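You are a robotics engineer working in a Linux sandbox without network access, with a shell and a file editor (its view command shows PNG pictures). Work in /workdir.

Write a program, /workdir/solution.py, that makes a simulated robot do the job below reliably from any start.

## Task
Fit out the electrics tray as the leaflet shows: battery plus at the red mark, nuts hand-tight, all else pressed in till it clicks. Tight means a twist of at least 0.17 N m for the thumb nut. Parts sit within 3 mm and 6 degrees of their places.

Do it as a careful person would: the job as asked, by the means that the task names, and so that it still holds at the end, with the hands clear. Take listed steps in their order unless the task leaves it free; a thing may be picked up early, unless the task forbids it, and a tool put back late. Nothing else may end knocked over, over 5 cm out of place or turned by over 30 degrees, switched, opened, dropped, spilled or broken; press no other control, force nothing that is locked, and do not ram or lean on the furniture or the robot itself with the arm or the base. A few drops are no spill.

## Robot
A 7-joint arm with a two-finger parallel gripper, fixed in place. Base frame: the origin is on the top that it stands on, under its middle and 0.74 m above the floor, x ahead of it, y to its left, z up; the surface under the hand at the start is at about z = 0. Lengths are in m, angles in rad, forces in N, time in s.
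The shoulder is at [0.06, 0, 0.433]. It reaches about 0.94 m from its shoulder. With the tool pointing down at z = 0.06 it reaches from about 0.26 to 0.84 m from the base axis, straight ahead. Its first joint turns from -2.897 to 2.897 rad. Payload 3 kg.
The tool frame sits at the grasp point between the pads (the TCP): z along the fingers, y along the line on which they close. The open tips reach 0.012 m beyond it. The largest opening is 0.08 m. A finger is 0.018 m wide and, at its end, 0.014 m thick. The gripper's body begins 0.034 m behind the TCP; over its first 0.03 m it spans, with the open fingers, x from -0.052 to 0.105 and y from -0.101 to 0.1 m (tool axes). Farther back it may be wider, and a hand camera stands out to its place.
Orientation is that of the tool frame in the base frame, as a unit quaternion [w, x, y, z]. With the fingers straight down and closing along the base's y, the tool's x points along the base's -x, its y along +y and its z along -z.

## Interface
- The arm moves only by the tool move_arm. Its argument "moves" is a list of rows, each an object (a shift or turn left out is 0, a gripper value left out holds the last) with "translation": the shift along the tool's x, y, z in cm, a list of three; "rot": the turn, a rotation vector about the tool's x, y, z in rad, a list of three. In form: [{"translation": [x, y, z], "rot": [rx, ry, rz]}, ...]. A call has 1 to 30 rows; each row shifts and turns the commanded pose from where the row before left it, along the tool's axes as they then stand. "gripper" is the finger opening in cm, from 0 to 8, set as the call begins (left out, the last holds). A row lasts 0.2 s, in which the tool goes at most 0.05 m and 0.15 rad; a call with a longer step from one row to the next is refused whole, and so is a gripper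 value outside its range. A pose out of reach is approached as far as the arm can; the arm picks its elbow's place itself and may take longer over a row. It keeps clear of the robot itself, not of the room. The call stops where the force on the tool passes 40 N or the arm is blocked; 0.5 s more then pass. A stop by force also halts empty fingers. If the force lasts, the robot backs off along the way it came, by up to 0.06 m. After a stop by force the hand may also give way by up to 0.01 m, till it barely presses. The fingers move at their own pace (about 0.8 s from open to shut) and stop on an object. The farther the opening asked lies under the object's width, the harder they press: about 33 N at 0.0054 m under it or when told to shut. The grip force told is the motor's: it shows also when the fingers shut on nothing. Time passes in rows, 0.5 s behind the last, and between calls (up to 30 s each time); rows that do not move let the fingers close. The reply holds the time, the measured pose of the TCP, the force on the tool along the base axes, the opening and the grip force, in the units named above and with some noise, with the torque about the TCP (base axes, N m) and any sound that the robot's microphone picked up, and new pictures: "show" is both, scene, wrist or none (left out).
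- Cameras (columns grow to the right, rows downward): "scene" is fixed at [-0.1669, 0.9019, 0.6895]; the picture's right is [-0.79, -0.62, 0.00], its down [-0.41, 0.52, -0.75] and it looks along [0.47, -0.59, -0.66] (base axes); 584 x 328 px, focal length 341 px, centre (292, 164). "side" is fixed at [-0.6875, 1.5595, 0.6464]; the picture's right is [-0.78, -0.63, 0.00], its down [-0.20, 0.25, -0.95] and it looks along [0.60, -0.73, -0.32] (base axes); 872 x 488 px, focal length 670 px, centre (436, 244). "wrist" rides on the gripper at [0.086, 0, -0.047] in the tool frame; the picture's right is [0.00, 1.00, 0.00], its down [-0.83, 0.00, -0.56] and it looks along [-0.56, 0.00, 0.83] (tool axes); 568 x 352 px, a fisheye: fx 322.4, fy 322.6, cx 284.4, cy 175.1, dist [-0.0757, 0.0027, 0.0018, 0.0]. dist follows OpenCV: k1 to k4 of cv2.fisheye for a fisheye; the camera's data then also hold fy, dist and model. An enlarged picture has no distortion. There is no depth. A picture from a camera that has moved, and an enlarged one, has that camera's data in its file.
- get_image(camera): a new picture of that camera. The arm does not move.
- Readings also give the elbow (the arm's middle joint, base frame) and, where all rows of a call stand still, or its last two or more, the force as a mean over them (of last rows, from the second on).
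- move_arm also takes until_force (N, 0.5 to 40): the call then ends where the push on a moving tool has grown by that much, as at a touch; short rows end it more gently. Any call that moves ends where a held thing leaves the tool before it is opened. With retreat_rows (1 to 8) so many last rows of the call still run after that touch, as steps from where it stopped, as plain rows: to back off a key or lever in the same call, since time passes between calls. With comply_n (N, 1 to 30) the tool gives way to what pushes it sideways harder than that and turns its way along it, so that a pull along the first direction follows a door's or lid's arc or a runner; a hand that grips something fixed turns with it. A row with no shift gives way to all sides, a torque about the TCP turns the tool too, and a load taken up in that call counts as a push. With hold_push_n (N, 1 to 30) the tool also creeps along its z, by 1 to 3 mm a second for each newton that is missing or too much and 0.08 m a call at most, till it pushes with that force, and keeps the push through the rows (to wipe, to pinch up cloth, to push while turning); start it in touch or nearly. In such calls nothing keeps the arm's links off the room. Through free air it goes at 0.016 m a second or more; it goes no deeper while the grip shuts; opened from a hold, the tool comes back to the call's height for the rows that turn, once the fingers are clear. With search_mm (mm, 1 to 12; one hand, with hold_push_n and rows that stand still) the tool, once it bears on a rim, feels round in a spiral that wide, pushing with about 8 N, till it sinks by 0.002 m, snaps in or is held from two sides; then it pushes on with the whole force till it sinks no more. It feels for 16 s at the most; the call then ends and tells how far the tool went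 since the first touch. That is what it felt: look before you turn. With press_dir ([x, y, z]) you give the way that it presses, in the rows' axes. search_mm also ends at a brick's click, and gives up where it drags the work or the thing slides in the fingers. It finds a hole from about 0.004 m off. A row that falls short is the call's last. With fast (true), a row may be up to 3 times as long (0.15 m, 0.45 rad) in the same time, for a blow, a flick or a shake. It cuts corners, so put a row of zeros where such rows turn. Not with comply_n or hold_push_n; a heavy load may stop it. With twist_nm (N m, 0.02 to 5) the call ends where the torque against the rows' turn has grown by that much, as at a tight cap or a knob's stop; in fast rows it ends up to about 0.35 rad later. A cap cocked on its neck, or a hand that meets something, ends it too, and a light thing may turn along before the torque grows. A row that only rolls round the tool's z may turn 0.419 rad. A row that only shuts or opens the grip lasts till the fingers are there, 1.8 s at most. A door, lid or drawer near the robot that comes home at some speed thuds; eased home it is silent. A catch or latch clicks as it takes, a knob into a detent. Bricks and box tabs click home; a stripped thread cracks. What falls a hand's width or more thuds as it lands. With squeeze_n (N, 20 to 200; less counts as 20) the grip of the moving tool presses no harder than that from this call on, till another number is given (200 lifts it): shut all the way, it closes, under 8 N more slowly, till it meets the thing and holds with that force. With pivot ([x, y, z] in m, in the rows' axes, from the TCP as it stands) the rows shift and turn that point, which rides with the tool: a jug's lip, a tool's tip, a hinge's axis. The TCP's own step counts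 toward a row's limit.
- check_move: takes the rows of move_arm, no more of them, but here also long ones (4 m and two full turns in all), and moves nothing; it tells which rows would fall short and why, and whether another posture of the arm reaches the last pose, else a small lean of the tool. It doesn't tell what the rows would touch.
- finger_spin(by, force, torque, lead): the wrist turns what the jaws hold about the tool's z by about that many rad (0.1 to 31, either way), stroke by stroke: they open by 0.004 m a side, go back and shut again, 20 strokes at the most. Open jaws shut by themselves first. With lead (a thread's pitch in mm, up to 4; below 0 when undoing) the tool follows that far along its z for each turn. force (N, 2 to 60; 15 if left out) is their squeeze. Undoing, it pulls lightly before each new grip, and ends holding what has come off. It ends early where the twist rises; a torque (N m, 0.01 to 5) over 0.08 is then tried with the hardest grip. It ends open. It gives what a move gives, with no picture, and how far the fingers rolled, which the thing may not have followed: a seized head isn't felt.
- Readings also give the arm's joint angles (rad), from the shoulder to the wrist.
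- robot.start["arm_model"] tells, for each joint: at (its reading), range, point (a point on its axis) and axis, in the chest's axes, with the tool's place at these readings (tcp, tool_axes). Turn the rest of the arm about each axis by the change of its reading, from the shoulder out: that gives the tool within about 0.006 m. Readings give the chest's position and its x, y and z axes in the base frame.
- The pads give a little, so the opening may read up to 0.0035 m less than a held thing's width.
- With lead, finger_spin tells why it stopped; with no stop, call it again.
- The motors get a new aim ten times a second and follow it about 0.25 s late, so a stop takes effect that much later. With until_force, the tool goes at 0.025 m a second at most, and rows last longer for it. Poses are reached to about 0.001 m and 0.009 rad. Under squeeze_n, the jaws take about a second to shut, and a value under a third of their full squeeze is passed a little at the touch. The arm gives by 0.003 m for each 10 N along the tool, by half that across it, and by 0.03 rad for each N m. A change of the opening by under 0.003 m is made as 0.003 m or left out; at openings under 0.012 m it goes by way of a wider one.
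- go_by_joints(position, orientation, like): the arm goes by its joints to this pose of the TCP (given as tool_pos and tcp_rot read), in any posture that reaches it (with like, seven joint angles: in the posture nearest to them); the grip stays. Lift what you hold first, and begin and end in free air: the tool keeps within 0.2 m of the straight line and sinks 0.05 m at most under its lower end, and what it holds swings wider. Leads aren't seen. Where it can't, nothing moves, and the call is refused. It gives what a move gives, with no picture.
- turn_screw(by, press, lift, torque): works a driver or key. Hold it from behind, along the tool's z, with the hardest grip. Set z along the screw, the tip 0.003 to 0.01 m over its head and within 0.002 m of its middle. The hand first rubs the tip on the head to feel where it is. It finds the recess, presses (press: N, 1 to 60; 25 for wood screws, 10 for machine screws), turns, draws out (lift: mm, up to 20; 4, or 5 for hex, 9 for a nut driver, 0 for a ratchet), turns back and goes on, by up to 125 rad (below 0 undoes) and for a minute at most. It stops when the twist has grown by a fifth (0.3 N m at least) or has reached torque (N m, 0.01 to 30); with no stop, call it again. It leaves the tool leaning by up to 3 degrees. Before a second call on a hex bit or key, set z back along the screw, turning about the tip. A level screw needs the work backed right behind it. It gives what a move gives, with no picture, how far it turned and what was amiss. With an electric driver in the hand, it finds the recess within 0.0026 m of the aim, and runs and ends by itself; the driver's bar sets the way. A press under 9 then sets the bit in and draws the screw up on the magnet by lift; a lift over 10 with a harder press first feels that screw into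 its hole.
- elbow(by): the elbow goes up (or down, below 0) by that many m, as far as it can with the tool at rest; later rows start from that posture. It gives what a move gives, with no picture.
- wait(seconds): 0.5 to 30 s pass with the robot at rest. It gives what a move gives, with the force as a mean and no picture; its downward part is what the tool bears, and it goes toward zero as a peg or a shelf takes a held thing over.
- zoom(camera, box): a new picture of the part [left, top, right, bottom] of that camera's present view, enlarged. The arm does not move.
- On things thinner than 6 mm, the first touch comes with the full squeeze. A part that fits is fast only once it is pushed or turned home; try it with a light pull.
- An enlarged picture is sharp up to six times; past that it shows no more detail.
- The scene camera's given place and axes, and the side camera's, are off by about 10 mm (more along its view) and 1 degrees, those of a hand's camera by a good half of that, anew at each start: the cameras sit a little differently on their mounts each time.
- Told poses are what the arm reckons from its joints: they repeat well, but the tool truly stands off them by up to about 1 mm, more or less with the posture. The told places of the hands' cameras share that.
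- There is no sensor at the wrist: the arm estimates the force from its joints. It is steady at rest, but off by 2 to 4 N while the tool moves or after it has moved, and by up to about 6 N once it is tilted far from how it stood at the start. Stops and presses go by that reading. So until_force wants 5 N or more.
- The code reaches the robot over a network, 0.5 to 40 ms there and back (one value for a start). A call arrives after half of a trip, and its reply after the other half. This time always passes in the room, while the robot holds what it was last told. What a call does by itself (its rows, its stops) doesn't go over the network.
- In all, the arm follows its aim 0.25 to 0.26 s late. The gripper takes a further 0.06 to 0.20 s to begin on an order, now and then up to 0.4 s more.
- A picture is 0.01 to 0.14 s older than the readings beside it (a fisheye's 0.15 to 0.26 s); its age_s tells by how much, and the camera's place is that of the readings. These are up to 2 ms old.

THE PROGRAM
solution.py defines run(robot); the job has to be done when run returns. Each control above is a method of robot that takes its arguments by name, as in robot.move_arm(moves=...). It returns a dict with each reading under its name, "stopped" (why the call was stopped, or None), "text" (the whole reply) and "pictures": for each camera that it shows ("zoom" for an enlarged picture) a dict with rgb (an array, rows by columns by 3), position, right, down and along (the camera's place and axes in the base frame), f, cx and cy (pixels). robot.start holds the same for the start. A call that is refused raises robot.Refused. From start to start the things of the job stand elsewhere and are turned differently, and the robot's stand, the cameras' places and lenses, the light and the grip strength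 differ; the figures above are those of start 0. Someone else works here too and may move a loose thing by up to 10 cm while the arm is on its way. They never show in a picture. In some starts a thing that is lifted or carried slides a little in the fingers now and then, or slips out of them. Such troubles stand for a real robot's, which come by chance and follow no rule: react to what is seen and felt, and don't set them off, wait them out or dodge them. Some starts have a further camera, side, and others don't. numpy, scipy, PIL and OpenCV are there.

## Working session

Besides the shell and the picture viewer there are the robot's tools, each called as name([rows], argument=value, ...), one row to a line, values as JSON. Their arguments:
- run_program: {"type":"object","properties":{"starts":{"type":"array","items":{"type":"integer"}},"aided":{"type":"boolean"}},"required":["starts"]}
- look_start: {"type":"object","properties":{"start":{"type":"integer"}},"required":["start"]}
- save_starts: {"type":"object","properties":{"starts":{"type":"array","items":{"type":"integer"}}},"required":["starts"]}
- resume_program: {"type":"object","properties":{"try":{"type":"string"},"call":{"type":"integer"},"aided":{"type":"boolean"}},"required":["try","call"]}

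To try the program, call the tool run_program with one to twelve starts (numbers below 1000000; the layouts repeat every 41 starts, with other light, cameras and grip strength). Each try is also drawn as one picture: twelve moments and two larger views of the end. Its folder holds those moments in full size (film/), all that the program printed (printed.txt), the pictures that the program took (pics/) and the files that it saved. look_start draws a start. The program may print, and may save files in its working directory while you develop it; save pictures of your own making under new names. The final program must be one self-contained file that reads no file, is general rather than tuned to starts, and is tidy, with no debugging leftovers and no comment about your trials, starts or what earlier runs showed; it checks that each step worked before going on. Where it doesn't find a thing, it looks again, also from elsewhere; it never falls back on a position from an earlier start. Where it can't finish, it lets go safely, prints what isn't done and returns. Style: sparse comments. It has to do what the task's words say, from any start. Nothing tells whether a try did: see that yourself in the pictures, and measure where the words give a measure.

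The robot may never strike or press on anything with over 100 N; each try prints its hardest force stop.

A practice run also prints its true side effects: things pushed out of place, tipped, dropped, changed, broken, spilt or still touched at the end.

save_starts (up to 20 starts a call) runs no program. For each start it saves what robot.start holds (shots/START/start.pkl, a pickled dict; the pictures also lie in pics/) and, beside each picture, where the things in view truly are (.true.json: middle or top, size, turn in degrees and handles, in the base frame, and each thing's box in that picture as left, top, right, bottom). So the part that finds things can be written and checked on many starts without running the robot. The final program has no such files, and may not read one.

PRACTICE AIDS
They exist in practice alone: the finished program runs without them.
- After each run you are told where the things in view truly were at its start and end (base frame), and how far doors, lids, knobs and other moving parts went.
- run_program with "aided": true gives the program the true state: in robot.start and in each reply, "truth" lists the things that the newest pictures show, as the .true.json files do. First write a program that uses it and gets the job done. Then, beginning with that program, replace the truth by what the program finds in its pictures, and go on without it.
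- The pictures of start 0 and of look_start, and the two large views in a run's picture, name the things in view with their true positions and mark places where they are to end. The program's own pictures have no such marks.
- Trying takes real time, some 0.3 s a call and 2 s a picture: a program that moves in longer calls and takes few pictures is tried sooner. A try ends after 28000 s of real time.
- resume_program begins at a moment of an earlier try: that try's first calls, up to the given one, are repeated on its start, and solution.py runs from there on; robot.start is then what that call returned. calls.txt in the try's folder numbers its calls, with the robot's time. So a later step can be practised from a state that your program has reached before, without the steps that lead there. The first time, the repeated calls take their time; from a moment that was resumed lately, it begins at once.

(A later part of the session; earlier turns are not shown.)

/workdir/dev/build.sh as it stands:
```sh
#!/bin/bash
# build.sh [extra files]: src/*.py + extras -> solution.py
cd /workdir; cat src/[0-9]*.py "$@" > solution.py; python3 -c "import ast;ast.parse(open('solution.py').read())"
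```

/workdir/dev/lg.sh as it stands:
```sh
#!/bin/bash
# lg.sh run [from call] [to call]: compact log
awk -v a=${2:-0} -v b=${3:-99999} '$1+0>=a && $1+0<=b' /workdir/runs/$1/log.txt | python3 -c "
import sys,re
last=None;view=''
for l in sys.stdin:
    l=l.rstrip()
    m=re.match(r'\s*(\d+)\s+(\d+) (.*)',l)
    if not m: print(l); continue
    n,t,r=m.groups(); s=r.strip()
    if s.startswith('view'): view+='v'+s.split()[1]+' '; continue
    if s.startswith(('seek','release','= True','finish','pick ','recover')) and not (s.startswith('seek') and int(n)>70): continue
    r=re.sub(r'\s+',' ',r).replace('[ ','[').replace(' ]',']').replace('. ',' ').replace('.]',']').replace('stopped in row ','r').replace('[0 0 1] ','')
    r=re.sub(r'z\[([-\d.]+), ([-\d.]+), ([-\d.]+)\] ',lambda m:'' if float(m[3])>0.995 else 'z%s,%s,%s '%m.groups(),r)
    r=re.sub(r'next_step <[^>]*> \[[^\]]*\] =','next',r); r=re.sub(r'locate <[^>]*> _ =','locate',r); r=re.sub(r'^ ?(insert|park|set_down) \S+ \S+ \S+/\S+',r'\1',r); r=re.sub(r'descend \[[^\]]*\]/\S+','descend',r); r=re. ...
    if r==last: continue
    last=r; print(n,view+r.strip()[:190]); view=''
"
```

```bash
cd /workdir; cat src/62_planner.py src/70_lookout.py
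```

```text
class Seat:
    """A place that takes a part from above. The part is clear of it while its foot is over entry."""

    def __init__(self, kind, x, y, foot, entry):
        self.kind, self.T, self.entry = kind, pose((x, y, foot)), entry
        self.clicks = kind not in (BATTERY, BAR, NUT)
        self.part, self.clicked, self.tries = None, False, 0

    def poses(self, G):
        """For each grip, the poses in which to let go of the part, and their costs."""
        ends = self.T @ pose(R=rot(2, around(24 if self.kind.round else self.kind.fold)))
        tilt = np.arccos(np.clip(-G[:, 2, 2], -1, 1))
        cost = np.where(tilt < 0.8, 4.5 * tilt + 3 * tilt ** 2, np.inf)
        if self.kind is NUT:
            cost = np.where(tilt < 0.1, cost + norm(G[:, :2, 3]), np.inf)
        return np.broadcast_to(ends, (len(G),) + ends.shape), np.outer(cost, np.ones(len(ends)))

    def miss(self, T):
        """How far a part at T is from sitting here: sideways, upwards and by turn."""
        d = T[:3, 3] - self.T[:3, 3]
        turns = [angle_between(T[:3, 2], UP)]
        if not self.kind.round:
            turns = [norm(spin_of(rot(2, yaw) @ T[:3, :3])) for yaw in around(self.kind.fold)]
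        return norm(d[:2]), d[2], min(turns)

    def takes(self, T):
        """Whether a part at T has entered far enough to be pressed home."""
        aside, _, turn = self.miss(T)
        return aside < 3.5 and T[2, 3] < self.entry - 1 and turn < (0.3 if self.clicks else 0.08)

    def has(self, T):
        aside, above, turn = self.miss(T)
        return aside < 2.5 and above < 2 and turn < 0.12


class Slot(Seat):
    """An empty holder, or a gap between sockets, that keeps a fuse upright while the hand takes a new grip."""

    def poses(self, G):
        yaw, lean, past = grid((0, PI), steps(0.2, 0.1), (0, 3.5)).T
        ends = pose(self.T[:3, 3] + 7 * UP, rot(2, yaw) @ rot(1, lean)) @ pose(-7 * UP)
        P = ends @ G[:, None]
        tips = P[..., 2, 3] + TIP * P[..., 2, 2] - abs(P[..., 2, :2]) @ (9, 24)
        lift = np.maximum(self.entry + 1.2 - past - tips, 0.8)
        tilt = np.arccos(np.clip(-P[..., 2, 2], -1, 1))
        cost = 0.12 * np.maximum(lift - 2, 0) ** 2 + 15 * lean ** 2 + tilt + 3 * (abs(G[:, None, 1, 1]) < 0.9)
        return shifted(ends, lift[..., None] * UP), np.where((lift < 7) & (tilt < 1.1), cost, np.inf)


class Part:
    """T is None while the part is lost or held. A sure part can be reached for without a closer look."""

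    def __init__(self, kind):
        self.kind, self.T, self.G, self.seat = kind, None, None, None
        self.sure = False
        self.last = None
        self.moves = self.setbacks = 0
        self.mirages = Boxes()

    def remoteness(self, seat):
        if self.T is None:
            return np.inf
        return norm(self.T[:3, 3] - seat.T[:3, 3]) + 300 * self.setbacks - 900 * (self.moves > 0 or seat.takes(self.T))


class Plan:
    """A pinch (the tool at P, coming from the direction way) and the pose that the part ends in; or a push."""

    def __init__(self, cost=np.inf, **details):
        self.cost, self.goal, self.push = cost, None, None
        self.__dict__.update(details)


def cheaper(*plans):
    return min(plans, key=lambda plan: plan.cost)


def rest_poses(kind, G):
    """For each grip, the ways to set the part on a floor, and how far each is from ready to be fitted.

    The last way is to let go of it, fingers down, just over the floor."""
    ups = np.r_[EYE, -EYE] * np.ones((len(G), 1, 1))
    left = [STEP + 3, STEP + 6, 2 * STEP + 5] * 2 if kind in FUSES.values() else [STEP + 1, STEP + 1, 0] * 2
    left[-1] = 0 if kind is NUT else 2 * STEP + 5
    if kind.round:
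        ups[:, 0] = unit(np.cross(G[:, :3, 1], UP) + 1e-6 * G[:, :3, 0] * (1, 1, 0))
        ups[:, 3] = -ups[:, 0]
        left[1] = left[4] = np.inf
    axis = np.cross(ups, UP) + 1e-9 * EYE[0]
    R = spin((unit(axis) * angle_between(ups, UP)[..., None]).reshape(-1, 3)).reshape(len(G), -1, 3, 3)
    T = pose(R=np.concatenate([R, DOWN @ inv(G)[:, None, :3, :3]], 1))
    T = shifted(T, -kind.middle(T) * (1, 1, 0) - kind.lowest(T)[..., None] * UP)
    T[:, -1, 2, 3] += np.maximum(TIP + 0.6 - (T[:, -1] @ G)[:, 2, 3], 0)
    return T, np.r_[left, 2 * STEP + 6]


class Planner(Station):
    """Works out the next step for a part. Its goal is the seat, a slot, or a floor (None)."""

    def __init__(self, robot):
        super().__init__(robot)
        self.parts = []
        self.strains, self.slots = {}, {}
        self.failed = np.zeros((0, 4, 4))

    def boxes(self, *without):
        return sum([p.kind.boxes.at(p.T) for p in self.parts if p.T is not None and p not in without], Boxes())

    def obstacles(self):
        return self.fixed + self.loose + self.boxes()

    def around(self, *without):
        return self.furniture + self.boxes(*without)

    def shun(self, P):
        self.failed = np.r_[self.failed, P[None]]

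    def strain(self, P, way=UP):
        """The cost of a pose of the tool: for the arm's posture, and for being like one that has failed."""
        key = (*np.round(P[:3, 3] / 20), *np.round(P[:3, 1:3].ravel() * 14), *np.round(way * 3))
        if key not in self.strains:
            self.strains[key] = self.posture(P, [shifted(P, way * HOVER)], self.fixed)[1]
        unlike = (self.failed - P)[:, :3] / (0.5, 0.5, 0.5, 8)
        return self.strains[key] + 4 * np.exp(-(unlike ** 2).sum((1, 2))).sum()

    def good_slots(self, part, seat):
        """The best free slots for a fuse, each with the cost of going on from there to the seat."""
        if (part, seat) not in self.slots:
            found = []
            for slot in (Slot(part.kind, *place) for place in SLOTS):
                if self.boxes().distance(slot.T[:3, 3] + 10 * UP).min(initial=99) > 6:
                    tilted = pose(slot.T[:3, 3] + 25 * UP, tool(around(2)[:, None], np.array([-0.6, 0.6]))).reshape(-1, 4, 4)
                    entering = min(passage(tilted, 19, UP, self.around(part)) + [self.strain(P) for P in tilted])
                    onward = self.pinch(part, slot.T, seat, limit=12, goals=[seat]).cost if entering < 8 else np.inf
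                    found.append((entering + onward + 0.7 * (slot.T[2, 3] == PLATE_TOP), slot, onward))
            found.sort(key=lambda item: item[0])
            self.slots[part, seat] = [(slot, onward) for cost, slot, onward in found[:3] if cost < np.inf]
        return self.slots[part, seat]

    def goals(self, part, seat):
        """The goals that lead towards the seat, and what is left to do after each."""
        slots = self.good_slots(part, seat) if seat and part.kind in FUSES.values() else []
        least = min([onward for _, onward in slots], default=0)
        slots = {slot: STEP + onward - least + 0.7 * part.moves for slot, onward in slots}
        return {**({seat: 3 - max(least, 3)} if seat else {}), **slots, None: 0}

    def goal_costs(self, part, goal, G, without=()):
        """The part's end poses for each grip; their first costs; and the slower costs of room and of the arm's strain."""
        if goal:
            obstacles, length = self.around(part, *without), goal.entry + 12 - goal.T[2, 3]
            return (*goal.poses(G), lambda P, width: passage(P, width, UP, obstacles, length=length), self.strain)
        ends, left = rest_poses(part.kind, G)
        tilt = np.arccos(np.clip(-(ends[..., 2, :3] * G[:, None, :3, 2]).sum(-1), -1, 1))
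        prior = np.where(tilt < 1.06, STEP + left + np.minimum(left, STEP) * 0.5 * part.moves + 0.4 * tilt ** 2, np.inf)
        return ends, prior, lambda P, width: passage(shifted(P, UP * 0.4), width, UP, Boxes(), FLOOR, 0), lambda P: 0.3

    def choose(self, part, grips, goal, left, limit, without):
        """The best pairing of a grip with one of the part's poses at the goal."""
        ends, prior, room, strain = self.goal_costs(part, goal, grips.G, without)
        count = prior.shape[1]

        def tools(index):
            i, j = np.divmod(index, count)
            return ends[i, j] @ grips.G[i], grips.width[i]

        extras = [lambda index: grips.access(index // count), lambda index: room(*tools(index)),
                  lambda index: self.strain(grips.P[index // count], grips.ways[index // count]) + strain(tools(index)[0])]
        best, cost = cheapest((prior + left + grips.cost[:, None]).ravel(), extras, limit)
        if best is None:
            return Plan()
        i, j = divmod(best, count)
        return Plan(cost, part=part, P=grips.P[i], G=grips.G[i], width=grips.width[i], way=grips.ways[i],
                    flush=grips.flush[i], end=ends[i, j], goal=goal)

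    def pinch(self, part, T, seat, without=(), limit=25.0, skew=True, goals=None):
        """The best way to take the part from T towards the seat, or out of the way if there is no seat."""
        goals = dict.fromkeys(goals, 0) if goals else self.goals(part, seat)
        rebate = STEP + 1 if part.kind in FUSES.values() and T[2, 2] < 0.6 else 0
        best, limit = Plan(), limit + rebate
        for skewed in (False, True)[:1 + skew]:
            if best.cost < STEP + 5 + rebate:
                break
            grips = Grips(part.kind, T, self.around(part, *without), skewed)
            for goal, left in goals.items():
                if len(grips.G) and (not skewed or not goal or goal.kind is COVER):
                    most = min(limit, best.cost, 12 + rebate if goal else np.inf)
                    best = cheaper(best, self.choose(part, grips, goal, left, most, without))
        best.cost -= rebate
        return best

    def ending(self, part, width, seat):
        """Where to take the part that is held."""
        best = Plan()
        for goal, left in self.goals(part, seat).items():
            ends, prior, room, strain = self.goal_costs(part, goal, part.G[None])
            P = ends[0] @ part.G
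            prior = prior[0] + left + (0.1 * norm(P[:, :3, 0] - self.arm.T[:3, 0]) if goal else STEP)
            i, cost = cheapest(prior, [lambda i: room(P[i], width), lambda i: strain(P[i])], best.cost)
            if i is not None:
                best = Plan(cost, end=ends[0, i], goal=goal)
        return best

    def free_spots(self, part, end, start, seat):
        """Places on a floor with room for the part, apart from each other, and their costs."""
        spots = floor_of((-440, 460, -260, 200), 20).reshape(-1, 3)
        size = norm(carry(end, part.kind.corners)[:, :2]).max()
        edge = rot(2, around(8))[:, :, 0] * (size + 10)
        flat = (ground_level(spots[:, None] + edge) == spots[:, 2:]).all(1)
        room = self.around(part).distance(spots + UP * 8).min(1) - size
        reach = norm(spots[:, :2] - self.arm.base[:2, 3])
        way = norm(spots - start) + (norm(spots - seat.T[:3, 3]) if seat else 0)
        cost = 20 / np.clip(room, 1, 70) + ((reach - 510) / 150) ** 2 + way / 500 + 0.5 * (spots[:, 2] == PLATE_TOP)
        cost[~flat | (room < 12)] = np.inf
        if not seat:
            cost += 3 * (spots[:, 2] == PLATE_TOP) + 3 * (norm(spots - start) < 110)
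        found = []
        while len(found) < 14 and cost.min() < np.inf:
            found.append((spots[cost.argmin()], cost.min()))
            cost[norm(spots - found[-1][0]) < 55] = np.inf
        return found

    def free_spot(self, part, end, width, start, seat):
        """Where to set down the part, which end gives on a floor, so that the next step is easy."""
        end = shifted(end, -UP * clearance(fingers(width, width + 6) + HAND, end @ part.G, FLOOR, 0).min())
        spots = self.free_spots(part, end, start, seat)
        T = np.reshape([pose(spot, rot(2, around(16))) @ end for spot, _ in spots], (-1, 4, 4))
        cost = np.repeat([c for _, c in spots], 16) + passage(shifted(T @ part.G, UP * 0.4), width, UP, self.around(part), spare=3)
        cost += [self.strain(P) if c < np.inf else 0 for P, c in zip(T @ part.G, cost)]
        if not np.isfinite(cost).any():
            raise Trouble('there is no free spot for the ' + part.kind.name)
        best, least = T[cost.argmin()], np.inf
        for looked in range(16 if seat else 0):
            i = cost.argmin()
            if cost[i] + max(1.5, 0.7 * looked) >= least or cost[i] == np.inf:
                break
            total = cost[i] + self.pinch(part, T[i], seat, limit=min(least - cost[i], 25), skew=False).cost
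            best, least = (T[i], total) if total < least else (best, least)
            cost[i] = np.inf
            cost += 0.5 * (abs(T - T[i])[:, :3, :3].max((1, 2)) < 0.5) + 0.2 * (norm(T[:, :3, 3] - T[i, :3, 3]) < 40)
        return best

    def shove(self, part, seat, without=(), limit=25.0):
        """The best push with shut fingers that brings the part to where it can be pinched."""
        kind, T = part.kind, part.T
        obstacles, corners = self.around(part, *without), carry(T, kind.corners)
        low, middle = corners[:, 2].min(), kind.middle(T)
        level = T[:3, abs(T[2, :3]).argmin()]
        heights = np.unique(np.minimum((1, 6, 11, 17), np.ptp(corners[:, 2]) - 3.5))
        best = Plan(limit)
        for heading in np.arctan2(level[1], level[0]) + around(4 if kind.radius > 40 else 8):
            d = rot(2, heading)[:, 0]
            far = np.arange(0, 100, 2.0)
            gaps = clearance(kind.boxes, shifted(T, np.outer(far, d) + UP), obstacles + GROUND).min(1)
            free = (gaps > min(gaps[0], 0.9) - 0.5) & (ground_level(middle + np.outer(far + 12, d)) >= low - 2)
            longest = far[np.cumprod(free).sum() - 1]
            yaw, tilt, height = grid(around(4), steps(0.98, 0.07), heights).T
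            R = tool(heading + yaw, tilt)
            P = pose(middle * (1, 1, 0) + np.outer(low + height + abs(R[:, 2]) @ (9, 14, TIP), UP), R)
            P = shifted(P, -R[:, :, 2] * (1, 1, 0) * TIP - d * (middle @ d - (corners @ d).min() + 40))
            for _ in range(5):
                P = shifted(P, np.outer(clearance(fingers(0, 0), P, kind.boxes.at(T), 40).min(1) - 2.5, d))
            ways = np.where(abs(tilt[:, None]) > 0.1, -R[:, :, 2], UP)
            ease, tight = STEP + 2 + 2 * abs(tilt) + 0.05 * height, passage(P, 0, ways, obstacles, spare=0)
            done = 0
            for length in sorted({min(v, longest) for v in (12, 22, 34, 48, 66, 90)} - {0, 2, 4}):
                for part_way in np.arange(length + 2.5, done, -8):
                    k = ease + tight < best.cost
                    tight[k] = np.maximum(tight[k], passage(shifted(P[k], d * part_way), 0, UP, obstacles, length=0, spare=0))
                done = length
                i, total = cheapest(ease + tight, [lambda i: self.strain(P[i], ways[i])], best.cost - 1)
                if i is None:
                    break
                total += length / 40
                total += self.pinch(part, shifted(T, d * length), seat, without, best.cost - total).cost
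                if total < best.cost:
                    best = Plan(total, part=part, P=P[i], way=ways[i], push=d * (length + 2.5))
        return best if best.cost < limit else Plan()

    def next_step(self, part, seat, depth=0):
        """What to do next to get the part to the seat or out of the way: this may be to move another part."""
        best = self.pinch(part, part.T, seat)
        if best.cost < 10 + 2 * part.moves:
            return best
        if depth == 0:
            best = cheaper(best, self.shove(part, seat, limit=min(best.cost, 25)))
        sites = [part.kind.middle(part.T)] + ([seat.T[:3, 3]] if seat else [])
        near = [(p.kind.boxes.at(p.T).distance(np.array(sites)).min(), p) for p in self.parts
                if p is not part and p.T is not None and not p.seat]
        near = [p for gap, p in sorted(near, key=lambda item: item[0]) if gap < 130][:5]
        for without in [[p] for p in near] + [near[:n] for n in range(2, len(near) + 1)]:
            limit = min(best.cost, 40) - (STEP + 2) * len(without)
            if depth > 1 or limit < 2 or (len(without) > 1 and best.cost < 20):
                break
            freed = self.pinch(part, part.T, seat, without, limit)
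            if depth == 0 and min(best.cost, freed.cost) > 20 and (len(without) == len(near) or without[0] in near[:2]):
                freed = self.shove(part, seat, without, limit)
            if freed.cost < np.inf:
                plan = self.next_step(without[0], None, depth + 1)
                plan.cost += freed.cost + (STEP + 2) * (len(without) - 1) - 2
                best = cheaper(best, plan)
        return best


SLOTS = ([(x + 10, y, PLATE_TOP, top) for x, y, _, _, top in FUSE_SOCKETS[:-1]]
         + [(x, y, BOARD_TOP, top) for x, y, _, _, top in HOLDERS[:6]])


def leaflet():
    """The seats, step by step."""
    def plugs(kinds, sockets):
        return [Seat(kind, x, y, PLATE_TOP, top) for kind, (x, y, *_, top) in zip(kinds, sockets)]

    return [plugs([FUSES[amps] for amps in (5, 10, 15, 10, 20, 30)], FUSE_SOCKETS)[::-1],
            [Seat(COVER, -58, -48, PLATE_TOP, 44)],
            plugs((RELAY, RELAY, FLASHER), SOCKETS[6:8] + [ROUND_SOCKET]),
            plugs((REGULATOR, IGNITION), SOCKETS[8:]),
            [Seat(BATTERY, -45, 58, PLATE_TOP, 49)],
            [Seat(BAR, -45, 67, 110, STUD_TOP)],
            [Seat(NUT, x, y, 120, STUD_TOP) for x, y in STUDS],
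            [Seat(RED_CAP, -85, 49, 111, 119), Seat(BLACK_CAP, -5, 49, 111, 119)]]


# ---------------------------------------------------------------- keeping track of the parts

STOCK = ([BATTERY, COVER, IGNITION, FLASHER, REGULATOR, RELAY, RELAY, BAR, NUT, NUT, RED_CAP, BLACK_CAP]
         + [FUSES[amps] for amps in (30, 15, 10, 10, 20, 5)])
ANYWHERE = Boxes.span((-500, 500), (-200, 230), (0, 115))


def difference(kind, A, B):
    """How far apart two poses of a part put its corners."""
    return norm(carry(A, kind.corners)[:, None] - carry(B, kind.corners)).min(1).max()


def slot_poses(kind, T):
    """The ways in which a fuse may lean, if it stands in a slot."""
    for x, y, foot, _ in SLOTS if kind in FUSES.values() and T[2, 2] > 0.8 else ():
        if norm(kind.middle(T)[:2] - (x, y)) < 6:
            poses = pose((x, y, 7), rot(1, steps(1, 1 / 3) * (0.45 if foot == PLATE_TOP else 0.28))) @ pose(-7 * UP)
            return shifted(poses, np.outer(foot - kind.lowest(poses), UP))
    return []


class Lookout(Planner):
    def __init__(self, robot):
        super().__init__(robot)
        self.parts = [Part(kind) for kind in STOCK]
        self.inspected = None
        self.surveys = 0

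    def look(self, points, grain=0.3):
        """A view of the points; the arm's frame is set right by it."""
        self.arm.base = self.nominal
        view = self.shoot(points, grain)
        self.arm.base = self.relate(view, self.boxes() + self.load.at(self.arm.T)) @ self.nominal
        return view

    def look_from(self, bearing, centre, distance, points, grain=0.3):
        try:
            self.travel(*self.viewpoint(centre, distance, bearing))
        except Trouble:
            return []
        return [self.look(points, grain)]

    def bearings(self):
        present = np.arctan2(self.arm.T[1, 0], self.arm.T[0, 0])
        roomy = 1 if self.arm.q[6] > -0.8 else -1
        return present + roomy * np.array([0, 2.1, 4.2, 1.0])

    def note(self, part, T, sure):
        part.T, part.last, part.sure = T, part.kind.middle(T), sure

    def seek(self, part, views, region):
        """Searches the views for a part; a pose is offered only once till a close look has confirmed it."""
        find = search(part.kind, views, region, self.scenery + self.boxes() + part.mirages)
        if find and find.share > 0.42:
            self.note(part, find.T, find.share > 0.72 and find.resting)
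            part.mirages += part.kind.boxes.at(find.T)

    def take_stock(self, views):
        for view in views:
            self.relate(view, self.boxes())
        for part in self.parts:
            if part.T is None:
                self.seek(part, views, TABLE)

    def survey_anew(self):
        self.loose, self.arm.base = ANYWHERE, self.nominal
        self.surveys += 1
        try:
            self.take_stock(self.survey(0.7 * (-1) ** self.surveys))
        finally:
            self.loose = Boxes()

    def hunt(self, part):
        """Looks for a lost part round its last place, then everywhere."""
        if part.last is not None:
            x, y, _ = centre = part.last * (1, 1, 0) + 20 * UP
            part.last, views = None, []
            self.loose = Boxes.block(260, 260, (0, 30 + 2 * part.kind.radius), x, y)
            for bearing in self.bearings():
                if len(views) < 2:
                    views += self.look_from(bearing, centre, 300, centre + CORNERS * (140, 140, 0), 0.45)
            self.loose = Boxes()
            self.seek(part, views, (x - 135, x + 135, y - 135, min(y + 135, 260)))
        if part.T is None:
            self.survey_anew()
        if part.T is None:
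            part.mirages = Boxes()
            raise Trouble('the %s was not found' % part.kind.name)

    def patches(self, part, views):
        kind = part.kind
        return patches_round(kind, views, kind.middle(part.T), kind.radius + 6, self.scenery + FITTINGS + self.boxes(part))

    def locate(self, part, views):
        """The part near the place where it is thought to be."""
        kind, known, patches = part.kind, self.scenery + self.boxes(part), self.patches(part, views)
        if not patches:
            return None
        best = best_of(kind, [refine(kind, patches, T, True, 2.5, 0.3) for T in slot_poses(kind, part.T)], known)
        if best and best.share > 0.62:
            return best
        x, y, _ = centre = kind.middle(part.T)
        far = 14 + kind.radius
        best = settle(kind, patches, part.T)
        for enough, attempt in ((0.85, lambda: search_near(kind, views, centre, 14, known)),
                                (0.72, lambda: search_by_colour(kind, views, (x - far, x + far, y - far, y + far), known))):
            if best.share < enough:
                best = max(best, attempt() or best, key=lambda find: find.score)
        return best

    def inspect(self, part):
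        """Looks closely at a part from several sides; one that is not there counts as lost."""
        kind, centre, views, find = part.kind, part.kind.middle(part.T), [], None
        points = centre + CORNERS * (kind.radius + 22) * (1, 1, 0.5)
        for bearing in self.bearings():
            views += self.look_from(bearing, centre, 130 + 1.7 * kind.radius, points, 0.3 + kind.radius / 600)
            if len(views) > 1:
                find = self.locate(part, views)
                if len(views) > 2 or not find or not 0.4 < find.share < 0.7:
                    break
        if not find or find.share < 0.5:
            part.T, part.sure = None, False
            return
        self.note(part, find.T, True)
        self.inspected, part.mirages = part, Boxes()
        for other in self.parts:
            if other is not part and other.T is not None and not other.seat:
                patches = other.kind.boxes.at(other.T).distance(centre).min() < kind.radius + 25 and self.patches(other, views)
                find = patches and settle(other.kind, patches, other.T)
                if find and find.share > 0.65:
                    self.note(other, find.T, other.sure)

    def glance(self, part, also=()):
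        points = part.kind.middle(part.T) + CORNERS * (part.kind.radius + 20) * (1, 1, 0.4)
        return self.look(np.r_[points, np.reshape(also, (-1, 3))], 0.3 + part.kind.radius / 400)

    def sighted(self, part, views=None):
        """Tells whether the part lies as thought, by a look from where the hand is; small shifts are taken over."""
        kind = part.kind
        patches = self.patches(part, views or [self.glance(part)])
        find = patches and refine(kind, patches, part.T, True, rise=0.05)
        if find and not find.hidden and find.share > 0.55 and difference(kind, find.T, part.T) < 4 + kind.radius / 20:
            self.note(part, find.T, True)
        else:
            part.sure = part is self.inspected and (not find or find.hidden or find.share > 0.38)
        return part.sure

    def seams(self):
        shape = Shape(1)
        for side in (-1, 1):
            start = np.array([9, side * (self.arm.width / 2 + 9.3), -2])
            shape.edge(start, start + 10 * UP, EYE[0], EYE[0], -side * EYE[1], shape.FLAT, True)
        return shape

    def play(self, view):
        """How far the pair of fingers stands off the tool's middle, by the seams behind their pads."""
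        seams, hand = self.seams(), self.arm.T
        patch = Patch(view, hand[:3, 3], self.arm.width / 2 + 25, 'bright', 0.15)
        patch.blockers = Boxes()
        off, = align(seams, [patch], lambda x: [inv(view.T) @ hand @ pose(EYE[1] * x)], [1.5], (2, 1.2, 0.7))
        good, due = support(seams, [patch], hand @ pose(EYE[1] * off))
        return np.clip(off, -1.3, 1.3) * (good > max(0.65 * due, 6))

    def in_hand(self, view, part, loose=False):
        """The grip on a held part as the view shows it, and the share of the part that bears it out."""
        kind, hand, held = part.kind, self.arm.T, inv(part.G)
        pads = fingers(self.arm.width - 1.2, self.arm.width).at(hand)
        patch = Patch(view, kind.middle(hand @ held), kind.radius + 16, kind.colour, 0.25, pads, kind.accent)
        to_camera = inv(view.T) @ hand
        sight = unit((kind.middle(held) - inv(to_camera)[:3, 3]) * (1, 0, 1))
        axes = np.array([sight, EYE[1], np.cross(sight, EYE[1])])
        spread = np.array([0.3, 0.8, 1.5, 0.02, 0.06, 0.02]) * (1 + 3 * loose)

        def attempt(slide, turn, reaches):
            def place(x):
                return moved(shifted(held, slide), np.r_[x[:3] @ axes, x[3:] + EYE[1] * turn], kind.centre)

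            found = place(align(kind.shape, [patch], lambda x: [to_camera @ place(x)], spread, reaches))
            good, due = support(kind.shape, [patch], hand @ found)
            return good / max(due, 1.5 * kind.radius) - 0.012 * difference(kind, found, held), found

        share, found = attempt(np.zeros(3), 0, (2, 1.5, 1, 0.7))
        if share < 0.7 or difference(kind, found, held) > 2:
            spread[0] = 1.5
            slides = [np.zeros(3)] + [d * far for d in (-hand[2, :3] * (1, 0, 1), EYE[0], -EYE[0]) for far in (3, 6)]
            other = max((attempt(slide, turn, (2.5, 1.5, 1, 0.7)) for slide in slides for turn in steps(0.4, 0.2)),
                        key=lambda item: item[0])
            if other[0] > share + 0.05:
                share, found = other
        return (inv(found) if share > 0.4 else part.G), share
```

```bash
cd /workdir; cat dev/spy.py dev/seg.py; dev/lg.sh 040_start41 | grep -n -E 'screw|finger_spin|twirl|Setback|tighten' | head -60
```

```text
import pickle, time, traceback, sys as _sys
_run = run
def run(robot):
    LOG=open('log.txt','w'); S={'t':0,'n':0,'truth':[],'depth':0,'F':None,'views':[],'t0':time.time(),'cpu':time.process_time()}
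    np.set_printoptions(precision=1,suppress=True,linewidth=200)
    def log(*a):
        LOG.write('%4d %4.0f %s%s\n'%(S['n'],S['t'],' '*S['depth'],' '.join(str(x) for x in a))); LOG.flush()
    known=('t:','tool_pos','tcp_rot','ft_force','wrist_torque','grip_width','finger_force','joint angles','elbow','chest position','chest axes','joints allow','mean force','stops so far')
    class R:
        Refused=robot.Refused; start=robot.start
        def __getattr__(s,k):
            f=getattr(robot,k)
            def g(**kw):
                try: r=f(**kw)
                except robot.Refused as e: log('!refused',k,str(e)[:150]); raise
                S['n']+=1
                S['t']=r.get('t',S['t'])
                if r.get('truth'): S['truth']=r['truth']
                if k in('move_arm','go_by_joints','finger_spin'):
                    ex=[l[:130] for l in r['text'].split('\n') if l and not l.startswith(known)]
                    F=S['F']
                    if ex and F: log('.',k[:4],(F.arm.base@np.r_[np.array(r['tool_pos'])*1000,1])[:3],'F',np.array(r['ft_force']),'w%.1f'%(r['grip_width']*1000),[e.replace('the force on the tool changed by as much as was asked','UF').split('; the')[0] for e in ex])
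                return r
            return g
    SHORT={'scooter battery':'battery','hold-down bar':'bar','five amp fuse':'5 A fuse','ten amp fuse':'10 A fuse','fifteen amp fuse':'15 A fuse','twenty amp fuse':'20 A fuse','thirty amp fuse':'30 A fuse','thumb nut':'thumb nut','terminal cap':'cap','square relay':'relay','ignition unit':'ignition unit','finned regulator':'regulator','round flasher':'flasher','fuse cover':'fuse cover'}
    def mid(kind,T): return carry(T,[(kind.corners.min(0)+kind.corners.max(0))/2])[0]
    def tru(kind,T):
        F=S['F']; ts=[t for t in S['truth'] if SHORT.get(t['name'])==kind.name.replace('red ','').replace('black ','')]
        if not ts or T is None: return ''
        B=getattr(F,'true_base',None)
        if B is None:
            b=inv(F.nominal); a=np.round(np.arctan2(b[1,0],b[0,0])/(PI/4))*PI/4
            c=min([(285,280),(235,380),(470,68),(285,380),(285,180),(400,-4),(380,-235),(380,-285),(435,103)],key=lambda c:norm(b[:2,3]-c))
            B=F.true_base=inv(pose((*c,0),rot(2,a)))
        m=mid(kind,T); cs=[carry(B,[np.array(t['centre'])*1000])[0] for t in ts]; i=int(np.argmin(norm(np.array(cs)-m)))
        return 'ERR%s tilt %d/%d'%(m-cs[i],np.degrees(angle_between(T[:3,2],UP)),ts[i]['tilt'])
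    def show(x):
        if isinstance(x,Part): return '<%s %s>'%(x.kind.name,None if x.T is None else mid(x.kind,x.T))
        if isinstance(x,Seat): return '[%s %d]'%(x.kind.name,x.T[0,3])
        if isinstance(x,Find): return 'Find(%s z%s %.2f %s) %s'%(mid(x.kind,x.T),x.T[:3,2].round(2).tolist(),x.share,'R' if x.resting else 'free',tru(x.kind,x.T))
        if isinstance(x,Plan):
            if x.cost==np.inf and not hasattr(x,'end'): return 'Plan(none)'
            d=x.__dict__; return 'Plan(%.1f %s)'%(x.cost,' '.join([d['part'].kind.name if 'part' in d else '','P='+show(d['P']) if 'P' in d else '','push%s'%d['push'] if d.get('push') is not None else ('%s%d^%.0f'%(type(d['goal']).__name__,d['goal'].T[0,3],d['end'][2,3]-d['goal'].T[2,3]) if d.get('goal') else 'floor'),'w%.0f'%d['width'] if 'width' in d else '','' if d.get('flush',True) else 'SKEW']))
        if isinstance(x,np.ndarray) and x.shape==(4,4): return '%s/y%d,t%d'%(x[:3,3],np.degrees(np.arctan2(x[1,1],x[0,1]))-90,np.degrees(np.arccos(np.clip(-x[2,2],-1,1)))*np.sign(x[2,0]+1e-9))
        if isinstance(x,(float,np.floating)): return '%.2f'%x
        if isinstance(x,(tuple,)): return '('+','.join(show(y) for y in x)+')'
        if isinstance(x,(list,View,Boxes)): return '_'
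        return str(x)
    def wrap(cls,name,before=True):
        f=getattr(cls,name)
        def g(self,*a,**k):
            args=' '.join(show(x) for x in a); t0=time.process_time()
            if before: log(name,args)
            S['depth']+=1
            try: r=f(self,*a,**k)
            except Exception as e: S['depth']-=1; log('!'+name,type(e).__name__,e); raise
            S['depth']-=1; dt=time.process_time()-t0
            if not before or r is not None: log(('=' if before else name+' '+args+' ='),show(r),'(%.0fs cpu)'%dt if dt>3 and not before else '')
            return r
        setattr(cls,name,g)
    for n in 'pick insert park set_down press screw push inspect hunt finish recover release review'.split(): wrap(Fitter,n)
    for n in 'next_step descend drive locate ending free_spot'.split(): wrap(Fitter,n,False)
    wrap(Fitter,'play',False)
    def world(F): return [(p.kind.name,p.T,bool(p.seat),p.sure) for p in F.parts]
    _look=Fitter.look; _hand=Fitter.in_hand; _sighted=Fitter.sighted; _seek=Fitter.seek; _zoom=Fitter.zoom
    def zoom(self,boxes):
        v=_zoom(self,boxes); v.id=len(S['views']); S['views'].append([v,None]); S['views'][-1][1]=dict(n=S['n'],world=world(self),tool=self.arm.T,truth=S['truth'],q=self.arm.q)
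        if v.id>14:
            old=S['views'][v.id-14]; old[0]=pack(old[0])
        return v
    def pack(v):
        if isinstance(v,dict): return v
        d=dict(v.__dict__); d['rgb']=cv2.imencode('.jpg',v.rgb,[1,95,cv2.IMWRITE_JPEG_SAMPLING_FACTOR,cv2.IMWRITE_JPEG_SAMPLING_FACTOR_444])[1]; d['valid']=cv2.imencode('.png',v.valid)[1]; d['blockers']=(v.blockers.T,v.blockers.h); return d
    def look(self,*a,**k):
        v=_look(self,*a,**k); d=self.arm.base@inv(self.nominal); m=v.middle
        S['views'][v.id][1].update(tool=self.arm.T,held=self.held and (self.held.kind.name,self.held.G))
        log('view',v.id,v.rgb.shape[:2],'drift',carry(d,[m])[0]-m,'tool',show(self.arm.T)); return v
    _print=print; seen=set()
    def print2(*a):
        t=' '.join(map(str,a))
        if t not in seen and (len(seen)<6 or 'Setback' not in t): _print(t)
        seen.add(t)
    globals()['print']=print2
    def in_hand(self,view,part,loose=False):
        G=part.G; G2,share=_hand(self,view,part,loose); k=part.kind; D=inv(G2)@G
        S['views'][view.id][1]['G2']=G2
        log('in_hand %.2f'%share,'shift',k.middle(inv(G2))-k.middle(inv(G)),'turn',np.degrees(spin_of(D[:3,:3])),'w%.1f'%self.arm.width,tru(k,self.arm.T@inv(G2))); return G2,share
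    def sighted(self,part,views=None):
        T=part.T; S['last']=None; r=_sighted(self,part,views); f=S['last']
        if f: S['views'][-1][1]['find']=(part.kind.name,f.T)
        log('sighted',part.kind.name if views else '',r,show(f),'HIDDEN' if f and f.hidden else '','moved %.1f'%difference(part.kind,f.T,T) if f else ''); return r
    _refine=refine; _search=search
    def refine2(*a,**k):
        S['last']=_refine(*a,**k); return S['last']
    def search2(*a,**k):
        S['note']=_search(*a,**k); return S['note']
    globals().update(refine=refine2,search=search2)
    def seek(self,part,views,region):
        t0=time.process_time(); S['note']=None; _seek(self,part,views,region); log('seek',part.kind.name,show(S['note']).split('ERR')[0],'%.0fs'%(time.process_time()-t0))
    Fitter.look=look; Fitter.in_hand=in_hand; Fitter.sighted=sighted; Fitter.seek=seek; Fitter.zoom=zoom
    _init=Fitter.__init__
    def init(self,r): _init(self,r); S['F']=self
    Fitter.__init__=init
    _adv=Fitter.advance
    def advance(self,seat):
        if seat is not S.get('seat'): log('######',show(seat)); S['seat']=seat
        st={k:v for k,v in self.__dict__.items() if k in('mount','correction','gains','nominal','lens')}
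        st.update(leaflet=(self.leaflet.T,self.leaflet.h),world=world(self),n=S['n'],base=self.arm.base,start={k:robot.start[k] for k in('arm_model','chest position') if k in robot.start},held=self.held and (self.parts.index(self.held),self.held.G),seats=[self.parts.index(s.part) if s.part else None for s in sum(self.steps,[])],q=self.arm.q,moves=[p.moves for p in self.parts])
        S.setdefault('states',[]).append(st)
        if time.time()-S['t0']>globals().get('LIMIT',4000): raise KeyboardInterrupt
        return _adv(self,seat)
    Fitter.advance=advance
    if 'STATE' in globals():
        st=STATE; S['n']=st['call']
        R.start={**st['start'],**robot.start,'pictures':{'wrist':st['lens']}}
        def prepare(F):
            for k in('mount','correction','gains','nominal'): setattr(F,k,st[k])
            F.arm.base=F.nominal; F.furnish(Boxes(*st["leaflet"]) if "leaflet" in st else LEAFLET.at(pose((0,229,3)))); F.arm.base=st['base']
            for p,(name,T,seated,sure) in zip(F.parts,st['world']): p.T=T; p.sure=sure; p.last=None if T is None else p.kind.middle(T)
            for s,i in zip(sum(F.steps,[]),st['seats']):
                if i is not None: s.part=F.parts[i]; s.part.seat=s
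            if st['held']: F.held=F.parts[st['held'][0]]; F.held.G=st['held'][1]; F.held.T=None; F.load=F.held.kind.boxes.at(inv(F.held.G))
            if 'EXPERIMENT' in globals():
                EXPERIMENT(F,log,S); raise KeyboardInterrupt
        Fitter.prepare=prepare
    if 'HOOK' in globals(): HOOK(S,log)
    try: _run(R())
    except KeyboardInterrupt: pass
    except BaseException: log(traceback.format_exc()); print(traceback.format_exc()[-600:])
    finally:
        print('robot %.0f s, real %.0f s, cpu %.0f s, calls %d'%(S['t'],time.time()-S['t0'],time.process_time()-S['cpu'],S['n']))
        pickle.dump(dict(views=[(pack(v),m) for v,m in S['views']],states=S.get('states',[])),open('spy.pkl','wb'))

LIMIT=4200
SEGS=[3]
def HOOK(S,log):
    _l=leaflet
    init=Fitter.__init__
    def init2(self,r):
        init(self,r)
        k=SEGS[int(r.start['pictures']['wrist']['rgb'].sum())%len(SEGS)]
        log('SEGMENT',k); print('SEGMENT',k)
        st=self.steps
        self.steps=[st[:2],st[2:4],st[4:],st,st[2:]][k]
    Fitter.__init__=init2
392:1175 screw [thumb nut -115]
396:1187 screw [thumb nut 25]
400:1200 screw [thumb nut -115]
404:1213 screw [thumb nut 25]
408:1223 screw [thumb nut -115]
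412:1233 screw [thumb nut 25]
415:1242 screw [thumb nut -115]
419:1253 screw [thumb nut 25]
423:1265 screw [thumb nut -115]
426:1277 screw [thumb nut 25]
429:1286 screw [thumb nut -115]
433:1296 screw [thumb nut 25]
437:1308 screw [thumb nut -115]
441:1320 screw [thumb nut 25]
445:1332 screw [thumb nut -115]
448:1341 screw [thumb nut 25]
```

```bash
cd /workdir; awk '$1>=1175' runs/040_start41/log.txt | grep -v view | cut -c1-330 | head -60; echo; awk '$1>=1' runs/040_start46/log.txt | grep -A70 -m1 screw | grep -v view | cut -c1-330 | grep -E 'fing|=' | head -30
```

```text
1175 1620  sighted  True Find([ 24.9  68.2 127.5] z[-0.0, -0.0, 1.0] 0.75 R) ERR[0.9 1.2 0.5] tilt 0/0  moved 3.6
1175 1620 = True 
1175 1620 finish <thumb nut [ 24.9  68.2 127.5]> [thumb nut 25]
1175 1620 screw [thumb nut -115]
1185 1630  descend [-115.    67.   138.5]/y-105,t0 = 0.21 
1186 1683  . fing [-114.7   67.8  135.1] F [-0.3 -1.7  1.8] w38.1 ['fingers rolled: 14.992', 'strokes: 6']
1187 1684 = False 
1187 1684 screw [thumb nut 25]
1198 1694  descend [ 25.   67.  138.5]/y-240,t0 = -0.09 
1199 1746  . fing [ 24.5  67.4 135.5] F [0.2 0.1 3.6] w38.1 ['fingers rolled: 14.992', 'strokes: 6']
1200 1747 = False 
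1200 1747 screw [thumb nut -115]
1211 1764  descend [-115.    67.   136.1]/y-15,t0 = 0.15 
1212 1816  . fing [-116.    67.4  133.7] F [-0.9 -0.3  2.7] w38.1 ['fingers rolled: 14.992', 'strokes: 6']
1213 1817 = False 
1213 1817 screw [thumb nut 25]
1221 1826  descend [ 25.   67.  136.1]/y-150,t0 = 0.91 
1222 1879  . fing [ 25.2  68.7 134.4] F [-0.1  0.4  1.4] w38.1 ['fingers rolled: 14.992', 'strokes: 6']
1223 1880 = False 
1223 1880 screw [thumb nut -115]
1231 1888  descend [-115.   67.  136.]/y75,t0 = 0.75 
1232 1958  . fing [-114.4   67.   135.8] F [-2.8  0.1  0.7] w38.1 ['fingers rolled: 10.472', 'strokes: 8']
1233 1959 = False 
1233 1959 screw [thumb nut 25]
1240 1974  descend [ 25.  67. 136.]/y-30,t0 = 0.74 
1241 2049  . fing [ 23.3  67.9 135.7] F [-0.5 -0.8  2.1] w37.5 ['fingers rolled: 14.992', 'strokes: 8', 'stopped: the twist at the wrist rose to the torque asked for']
1242 2050 = True 
1242 2050 screw [thumb nut -115]
1251 2058  descend [-115.   67.  136.]/y-165,t0 = -0.36 
1252 2114  . fing [-115.5   68.   135.6] F [-1.8  0.9  1.4] w37.8 ['fingers rolled: 14.992', 'strokes: 6']
1253 2116 = False 
1253 2116 screw [thumb nut 25]
1263 2125  descend [ 25.  67. 136.]/y59,t0 = -0.25 
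1264 2186  . fing [ 23.5  68.3 135.1] F [-1.8 -0.4  2.3] w37.2 ['fingers rolled: 13.963', 'strokes: 6']
1265 2188 = False 
1265 2188 screw [thumb nut -115]
1275 2204  descend [-115.   67.  136.]/y-15,t0 = -0.21 
1276 2235  . fing [-115.8   67.4  135.8] F [0.1 1.3 1.3] w38.1 ['fingers rolled: 7.051', 'strokes: 4', 'stopped: the twist at the wrist rose to the torque asked for']
1277 2236 = True 
1277 2236 screw [thumb nut 25]
1284 2244  descend [ 25.  67. 136.]/y-180,t0 = 1.31 
1285 2297  . fing [ 25.6  68.2 136.1] F [ 0.  -0.7  1. ] w37.5 ['fingers rolled: 8.395', 'strokes: 7', 'stopped: the twist at the wrist rose to the torque asked for']
1286 2298 = True 
1286 2298 screw [thumb nut -115]
1294 2307  descend [-115.   67.  136.]/y59,t0 = 0.92 
1295 2376  . fing [-115.2   67.9  135.2] F [0.2 0.3 0.9] w37.8 ['fingers rolled: 14.992', 'strokes: 6']
1296 2378 = False 
1296 2378 screw [thumb nut 25]
1306 2387  descend [ 25.  67. 136.]/y-255,t0 = 0.22 
1307 2453  . fing [ 24.6  67.3 135.8] F [0.3 1.1 2.2] w37.8 ['fingers rolled: 14.992', 'strokes: 7']
1308 2454 = False 
1308 2454 screw [thumb nut -115]
1318 2464  descend [-115.   67.  136.]/y-210,t0 = -0.04 
1319 2531  . fing [-116.7   69.   134.7] F [-0.3 -0.6  0.7] w37.8 ['fingers rolled: 14.992', 'strokes: 8']
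1320 2532 = False 
1320 2532 screw [thumb nut 25]
1330 2543  descend [ 25.  67. 136.]/y30,t0 = 0.10 
1331 2608  . fing [ 24.5  68.  135.2] F [-1.  -0.5  1.1] w38.1 ['fingers rolled: 14.992', 'strokes: 6']
1332 2609 = False 
1332 2609 screw [thumb nut -115]

 977 1387  descend [-115.    67.   138.5]/y-180,t0 = -0.37 
 978 1439  . fing [-116.    66.5  135.6] F [-1.1 -0.3 -0.5] w38.4 ['fingers rolled: 14.992', 'strokes: 6']
 979 1440 = False 
 990 1450  descend [ 25.   67.  138.5]/y45,t0 = 0.34 
 991 1510  . fing [ 24.   66.2 136.7] F [ 1.6 -0.3 -1.8] w38.0 ['fingers rolled: 14.992', 'strokes: 6']
 992 1512 = False 
1002 1521  descend [-115.    67.   136.1]/y90,t0 = 0.61 
1003 1581  . fing [-116.5   66.6  134.1] F [-0.6 -0.2 -0.6] w38.4 ['fingers rolled: 14.992', 'strokes: 6']
1004 1583 = False 
1011 1590  descend [ 25.   67.  136.1]/y-225,t0 = -0.48 
1012 1642  . fing [ 23.8  66.2 133.8] F [-0.6 -1.2 -2.3] w38.4 ['fingers rolled: 14.992', 'strokes: 6']
1013 1643 = False 
1023 1659  descend [-115.   67.  136.]/y-15,t0 = 0.66 
1024 1724  . fing [-116.5   65.5  136.3] F [ 0.4 -1.8 -0.6] w37.6 ['fingers rolled: 13.334', 'strokes: 8', 'stopped: the twist at the wrist rose to the torque asked for']
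1025 1726 = True 
1035 1735  descend [ 25.  67. 136.]/y-240,t0 = 0.16 
1036 1776  . fing [ 24.2  66.6 134.9] F [-1.   0.9 -0.5] w37.6 ['fingers rolled: 7.208', 'strokes: 5', 'stopped: it turns too hard, or the strokes slip, at about 0.25 N m']
1037 1777 = False 
1047 1787  descend [-115.   67.  136.]/y45,t0 = 0.20 
1048 1870  . fing [-116.7   66.6  135. ] F [-0.4 -0.5 -2.3] w37.6 ['fingers rolled: 14.608', 'strokes: 9', 'stopped: the twist at the wrist rose to the torque asked for']
1049 1871 = True 
1056 1879  descend [ 25.  67. 136.]/y-195,t0 = 0.89 
1057 1949  . fing [ 24.7  66.7 135.6] F [ 1.  -0.5 -3.2] w38.0 ['fingers rolled: 12.339', 'strokes: 8']
1058 1950 = False 
1068 1960  descend [-115.   67.  136.]/y-180,t0 = 0.16 
1069 1989  . fing [-115.4   66.4  135.6] F [ 0.4  0.5 -0.7] w36.8 ['fingers rolled: 4.049', 'strokes: 4', 'stopped: the twist at the wrist rose to the torque asked for']
1070 1990 = True 
1077 1998  descend [ 25.  67. 136.]/y-165,t0 = 1.02 
1078 2039  . fing [ 24.1  65.9 135.8] F [ 2.   0.4 -0.6] w37.6 ['fingers rolled: 7.156', 'strokes: 5', 'stopped: the twist at the wrist rose to the torque asked for']
1079 2040 = True 
```

```bash
cd /workdir; cat dev/resume.py; ls dev
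```

```text
# resume.py run call [experiment.py] : builds solution.py that goes on from that call
import sys,pickle,base64,os,glob,zlib,numpy as np
run,call=sys.argv[1],int(sys.argv[2])
D=pickle.load(open('/workdir/runs/%s/spy.pkl'%run,'rb'))
st=dict([s for s in D['states'] if s['n']<=call+int(os.environ.get('SLACK',0))][-1]); st['call']=call
print('state of call',st['n'],'next',[s['n'] for s in D['states'] if s['n']>call][:2])
if st['n']<call:
    ms=[m for v,m in D['views'] if st['n']<m['n']<=call+int(os.environ.get('SLACK',0))]
    if ms:
        m=ms[-1]; st['world']=m['world']; st['held']=None
        if m.get('held'): st['held']=([i for i,w in enumerate(m['world']) if w[1] is None and w[0]==m['held'][0]][0],m.get('G2',m['held'][1]))
st['lens']=dict(st['lens']); st['lens']['rgb']=np.zeros_like(st['lens']['rgb'])
open('/tmp/state.py','w').write('\nimport pickle,base64,zlib\nSTATE=pickle.loads(zlib.decompress(base64.b64decode(%r)))\n'%base64.b64encode(zlib.compress(pickle.dumps(st))))
os.system('/workdir/dev/build.sh /tmp/state.py %s dev/spy.py'%' '.join(os.path.abspath(a) for a in sys.argv[3:]))
BP.pkl
_all.py
ba.py
ba3.pkl
build.sh
cal_0.pkl
cal_1.pkl
cal_10.pkl
cal_11.pkl
cal_12.pkl
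cal_13.pkl
cal_14.pkl
cal_15.pkl
cal_16.pkl
cal_17.pkl
cal_18.pkl
cal_19.pkl
cal_2.pkl
cal_20.pkl
cal_21.pkl
cal_22.pkl
cal_23.pkl
cal_24.pkl
cal_25.pkl
cal_26.pkl
cal_27.pkl
cal_28.pkl
cal_29.pkl
cal_3.pkl
cal_30.pkl
cal_31.pkl
cal_32.pkl
cal_33.pkl
cal_34.pkl
cal_35.pkl
cal_36.pkl
cal_37.pkl
cal_38.pkl
cal_39.pkl
cal_4.pkl
cal_40.pkl
cal_5.pkl
cal_6.pkl
cal_7.pkl
cal_8.pkl
cal_9.pkl
col.pkl
collect.py
d1.txt
d2.txt
det.py
det_0.pkl
det_1.pkl
det_10.pkl
det_11.pkl
det_12.pkl
det_13.pkl
det_14.pkl
det_15.pkl
det_16.pkl
det_17.pkl
det_18.pkl
det_19.pkl
det_2.pkl
det_20.pkl
det_21.pkl
det_22.pkl
det_23.pkl
det_24.pkl
det_25.pkl
det_26.pkl
det_27.pkl
det_28.pkl
det_29.pkl
det_3.pkl
det_30.pkl
det_31.pkl
det_32.pkl
det_33.pkl
det_34.pkl
det_35.pkl
det_36.pkl
det_37.pkl
det_38.pkl
det_39.pkl
det_4.pkl
det_40.pkl
det_5.pkl
det_6.pkl
det_7.pkl
det_8.pkl
det_9.pkl
dims.py
ed.py
exp0.py
exp_body.py
exp_jobs.py
handgrid.py
kin0.py
leaf.pkl
lg.sh
lib0.py
meas.py
mk.sh
mock.py
off.py
pics3.pkl
resume.py
rot.py
s1.txt
s2.txt
seg.py
sheet.py
show.py
sim.py
spy.py
src_v1
src_v2a
st.py
stats.py
sv.py
t1.py
t10.py
t11.py
t12.py
t13.py
t14.py
t15.py
t16.py
t17.py
t18.py
t19.py
t2.py
t20.py
t21.py
t22.py
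t3.py
t30.py
t31.py
t32.py
t33.py
t4.py
t40.py
t41.py
t42.py
t43.py
t44.py
t45.py
t46.py
t47.py
t48.py
t49.py
t5.py
t50.py
t51.py
t52.py
t53.py
t54.py
t55.py
t56.py
t57.py
t58.py
t6.py
t7.py
t8.py
t9.py
tmp.pkl
top.py
truths.py
util.py
x.py
```

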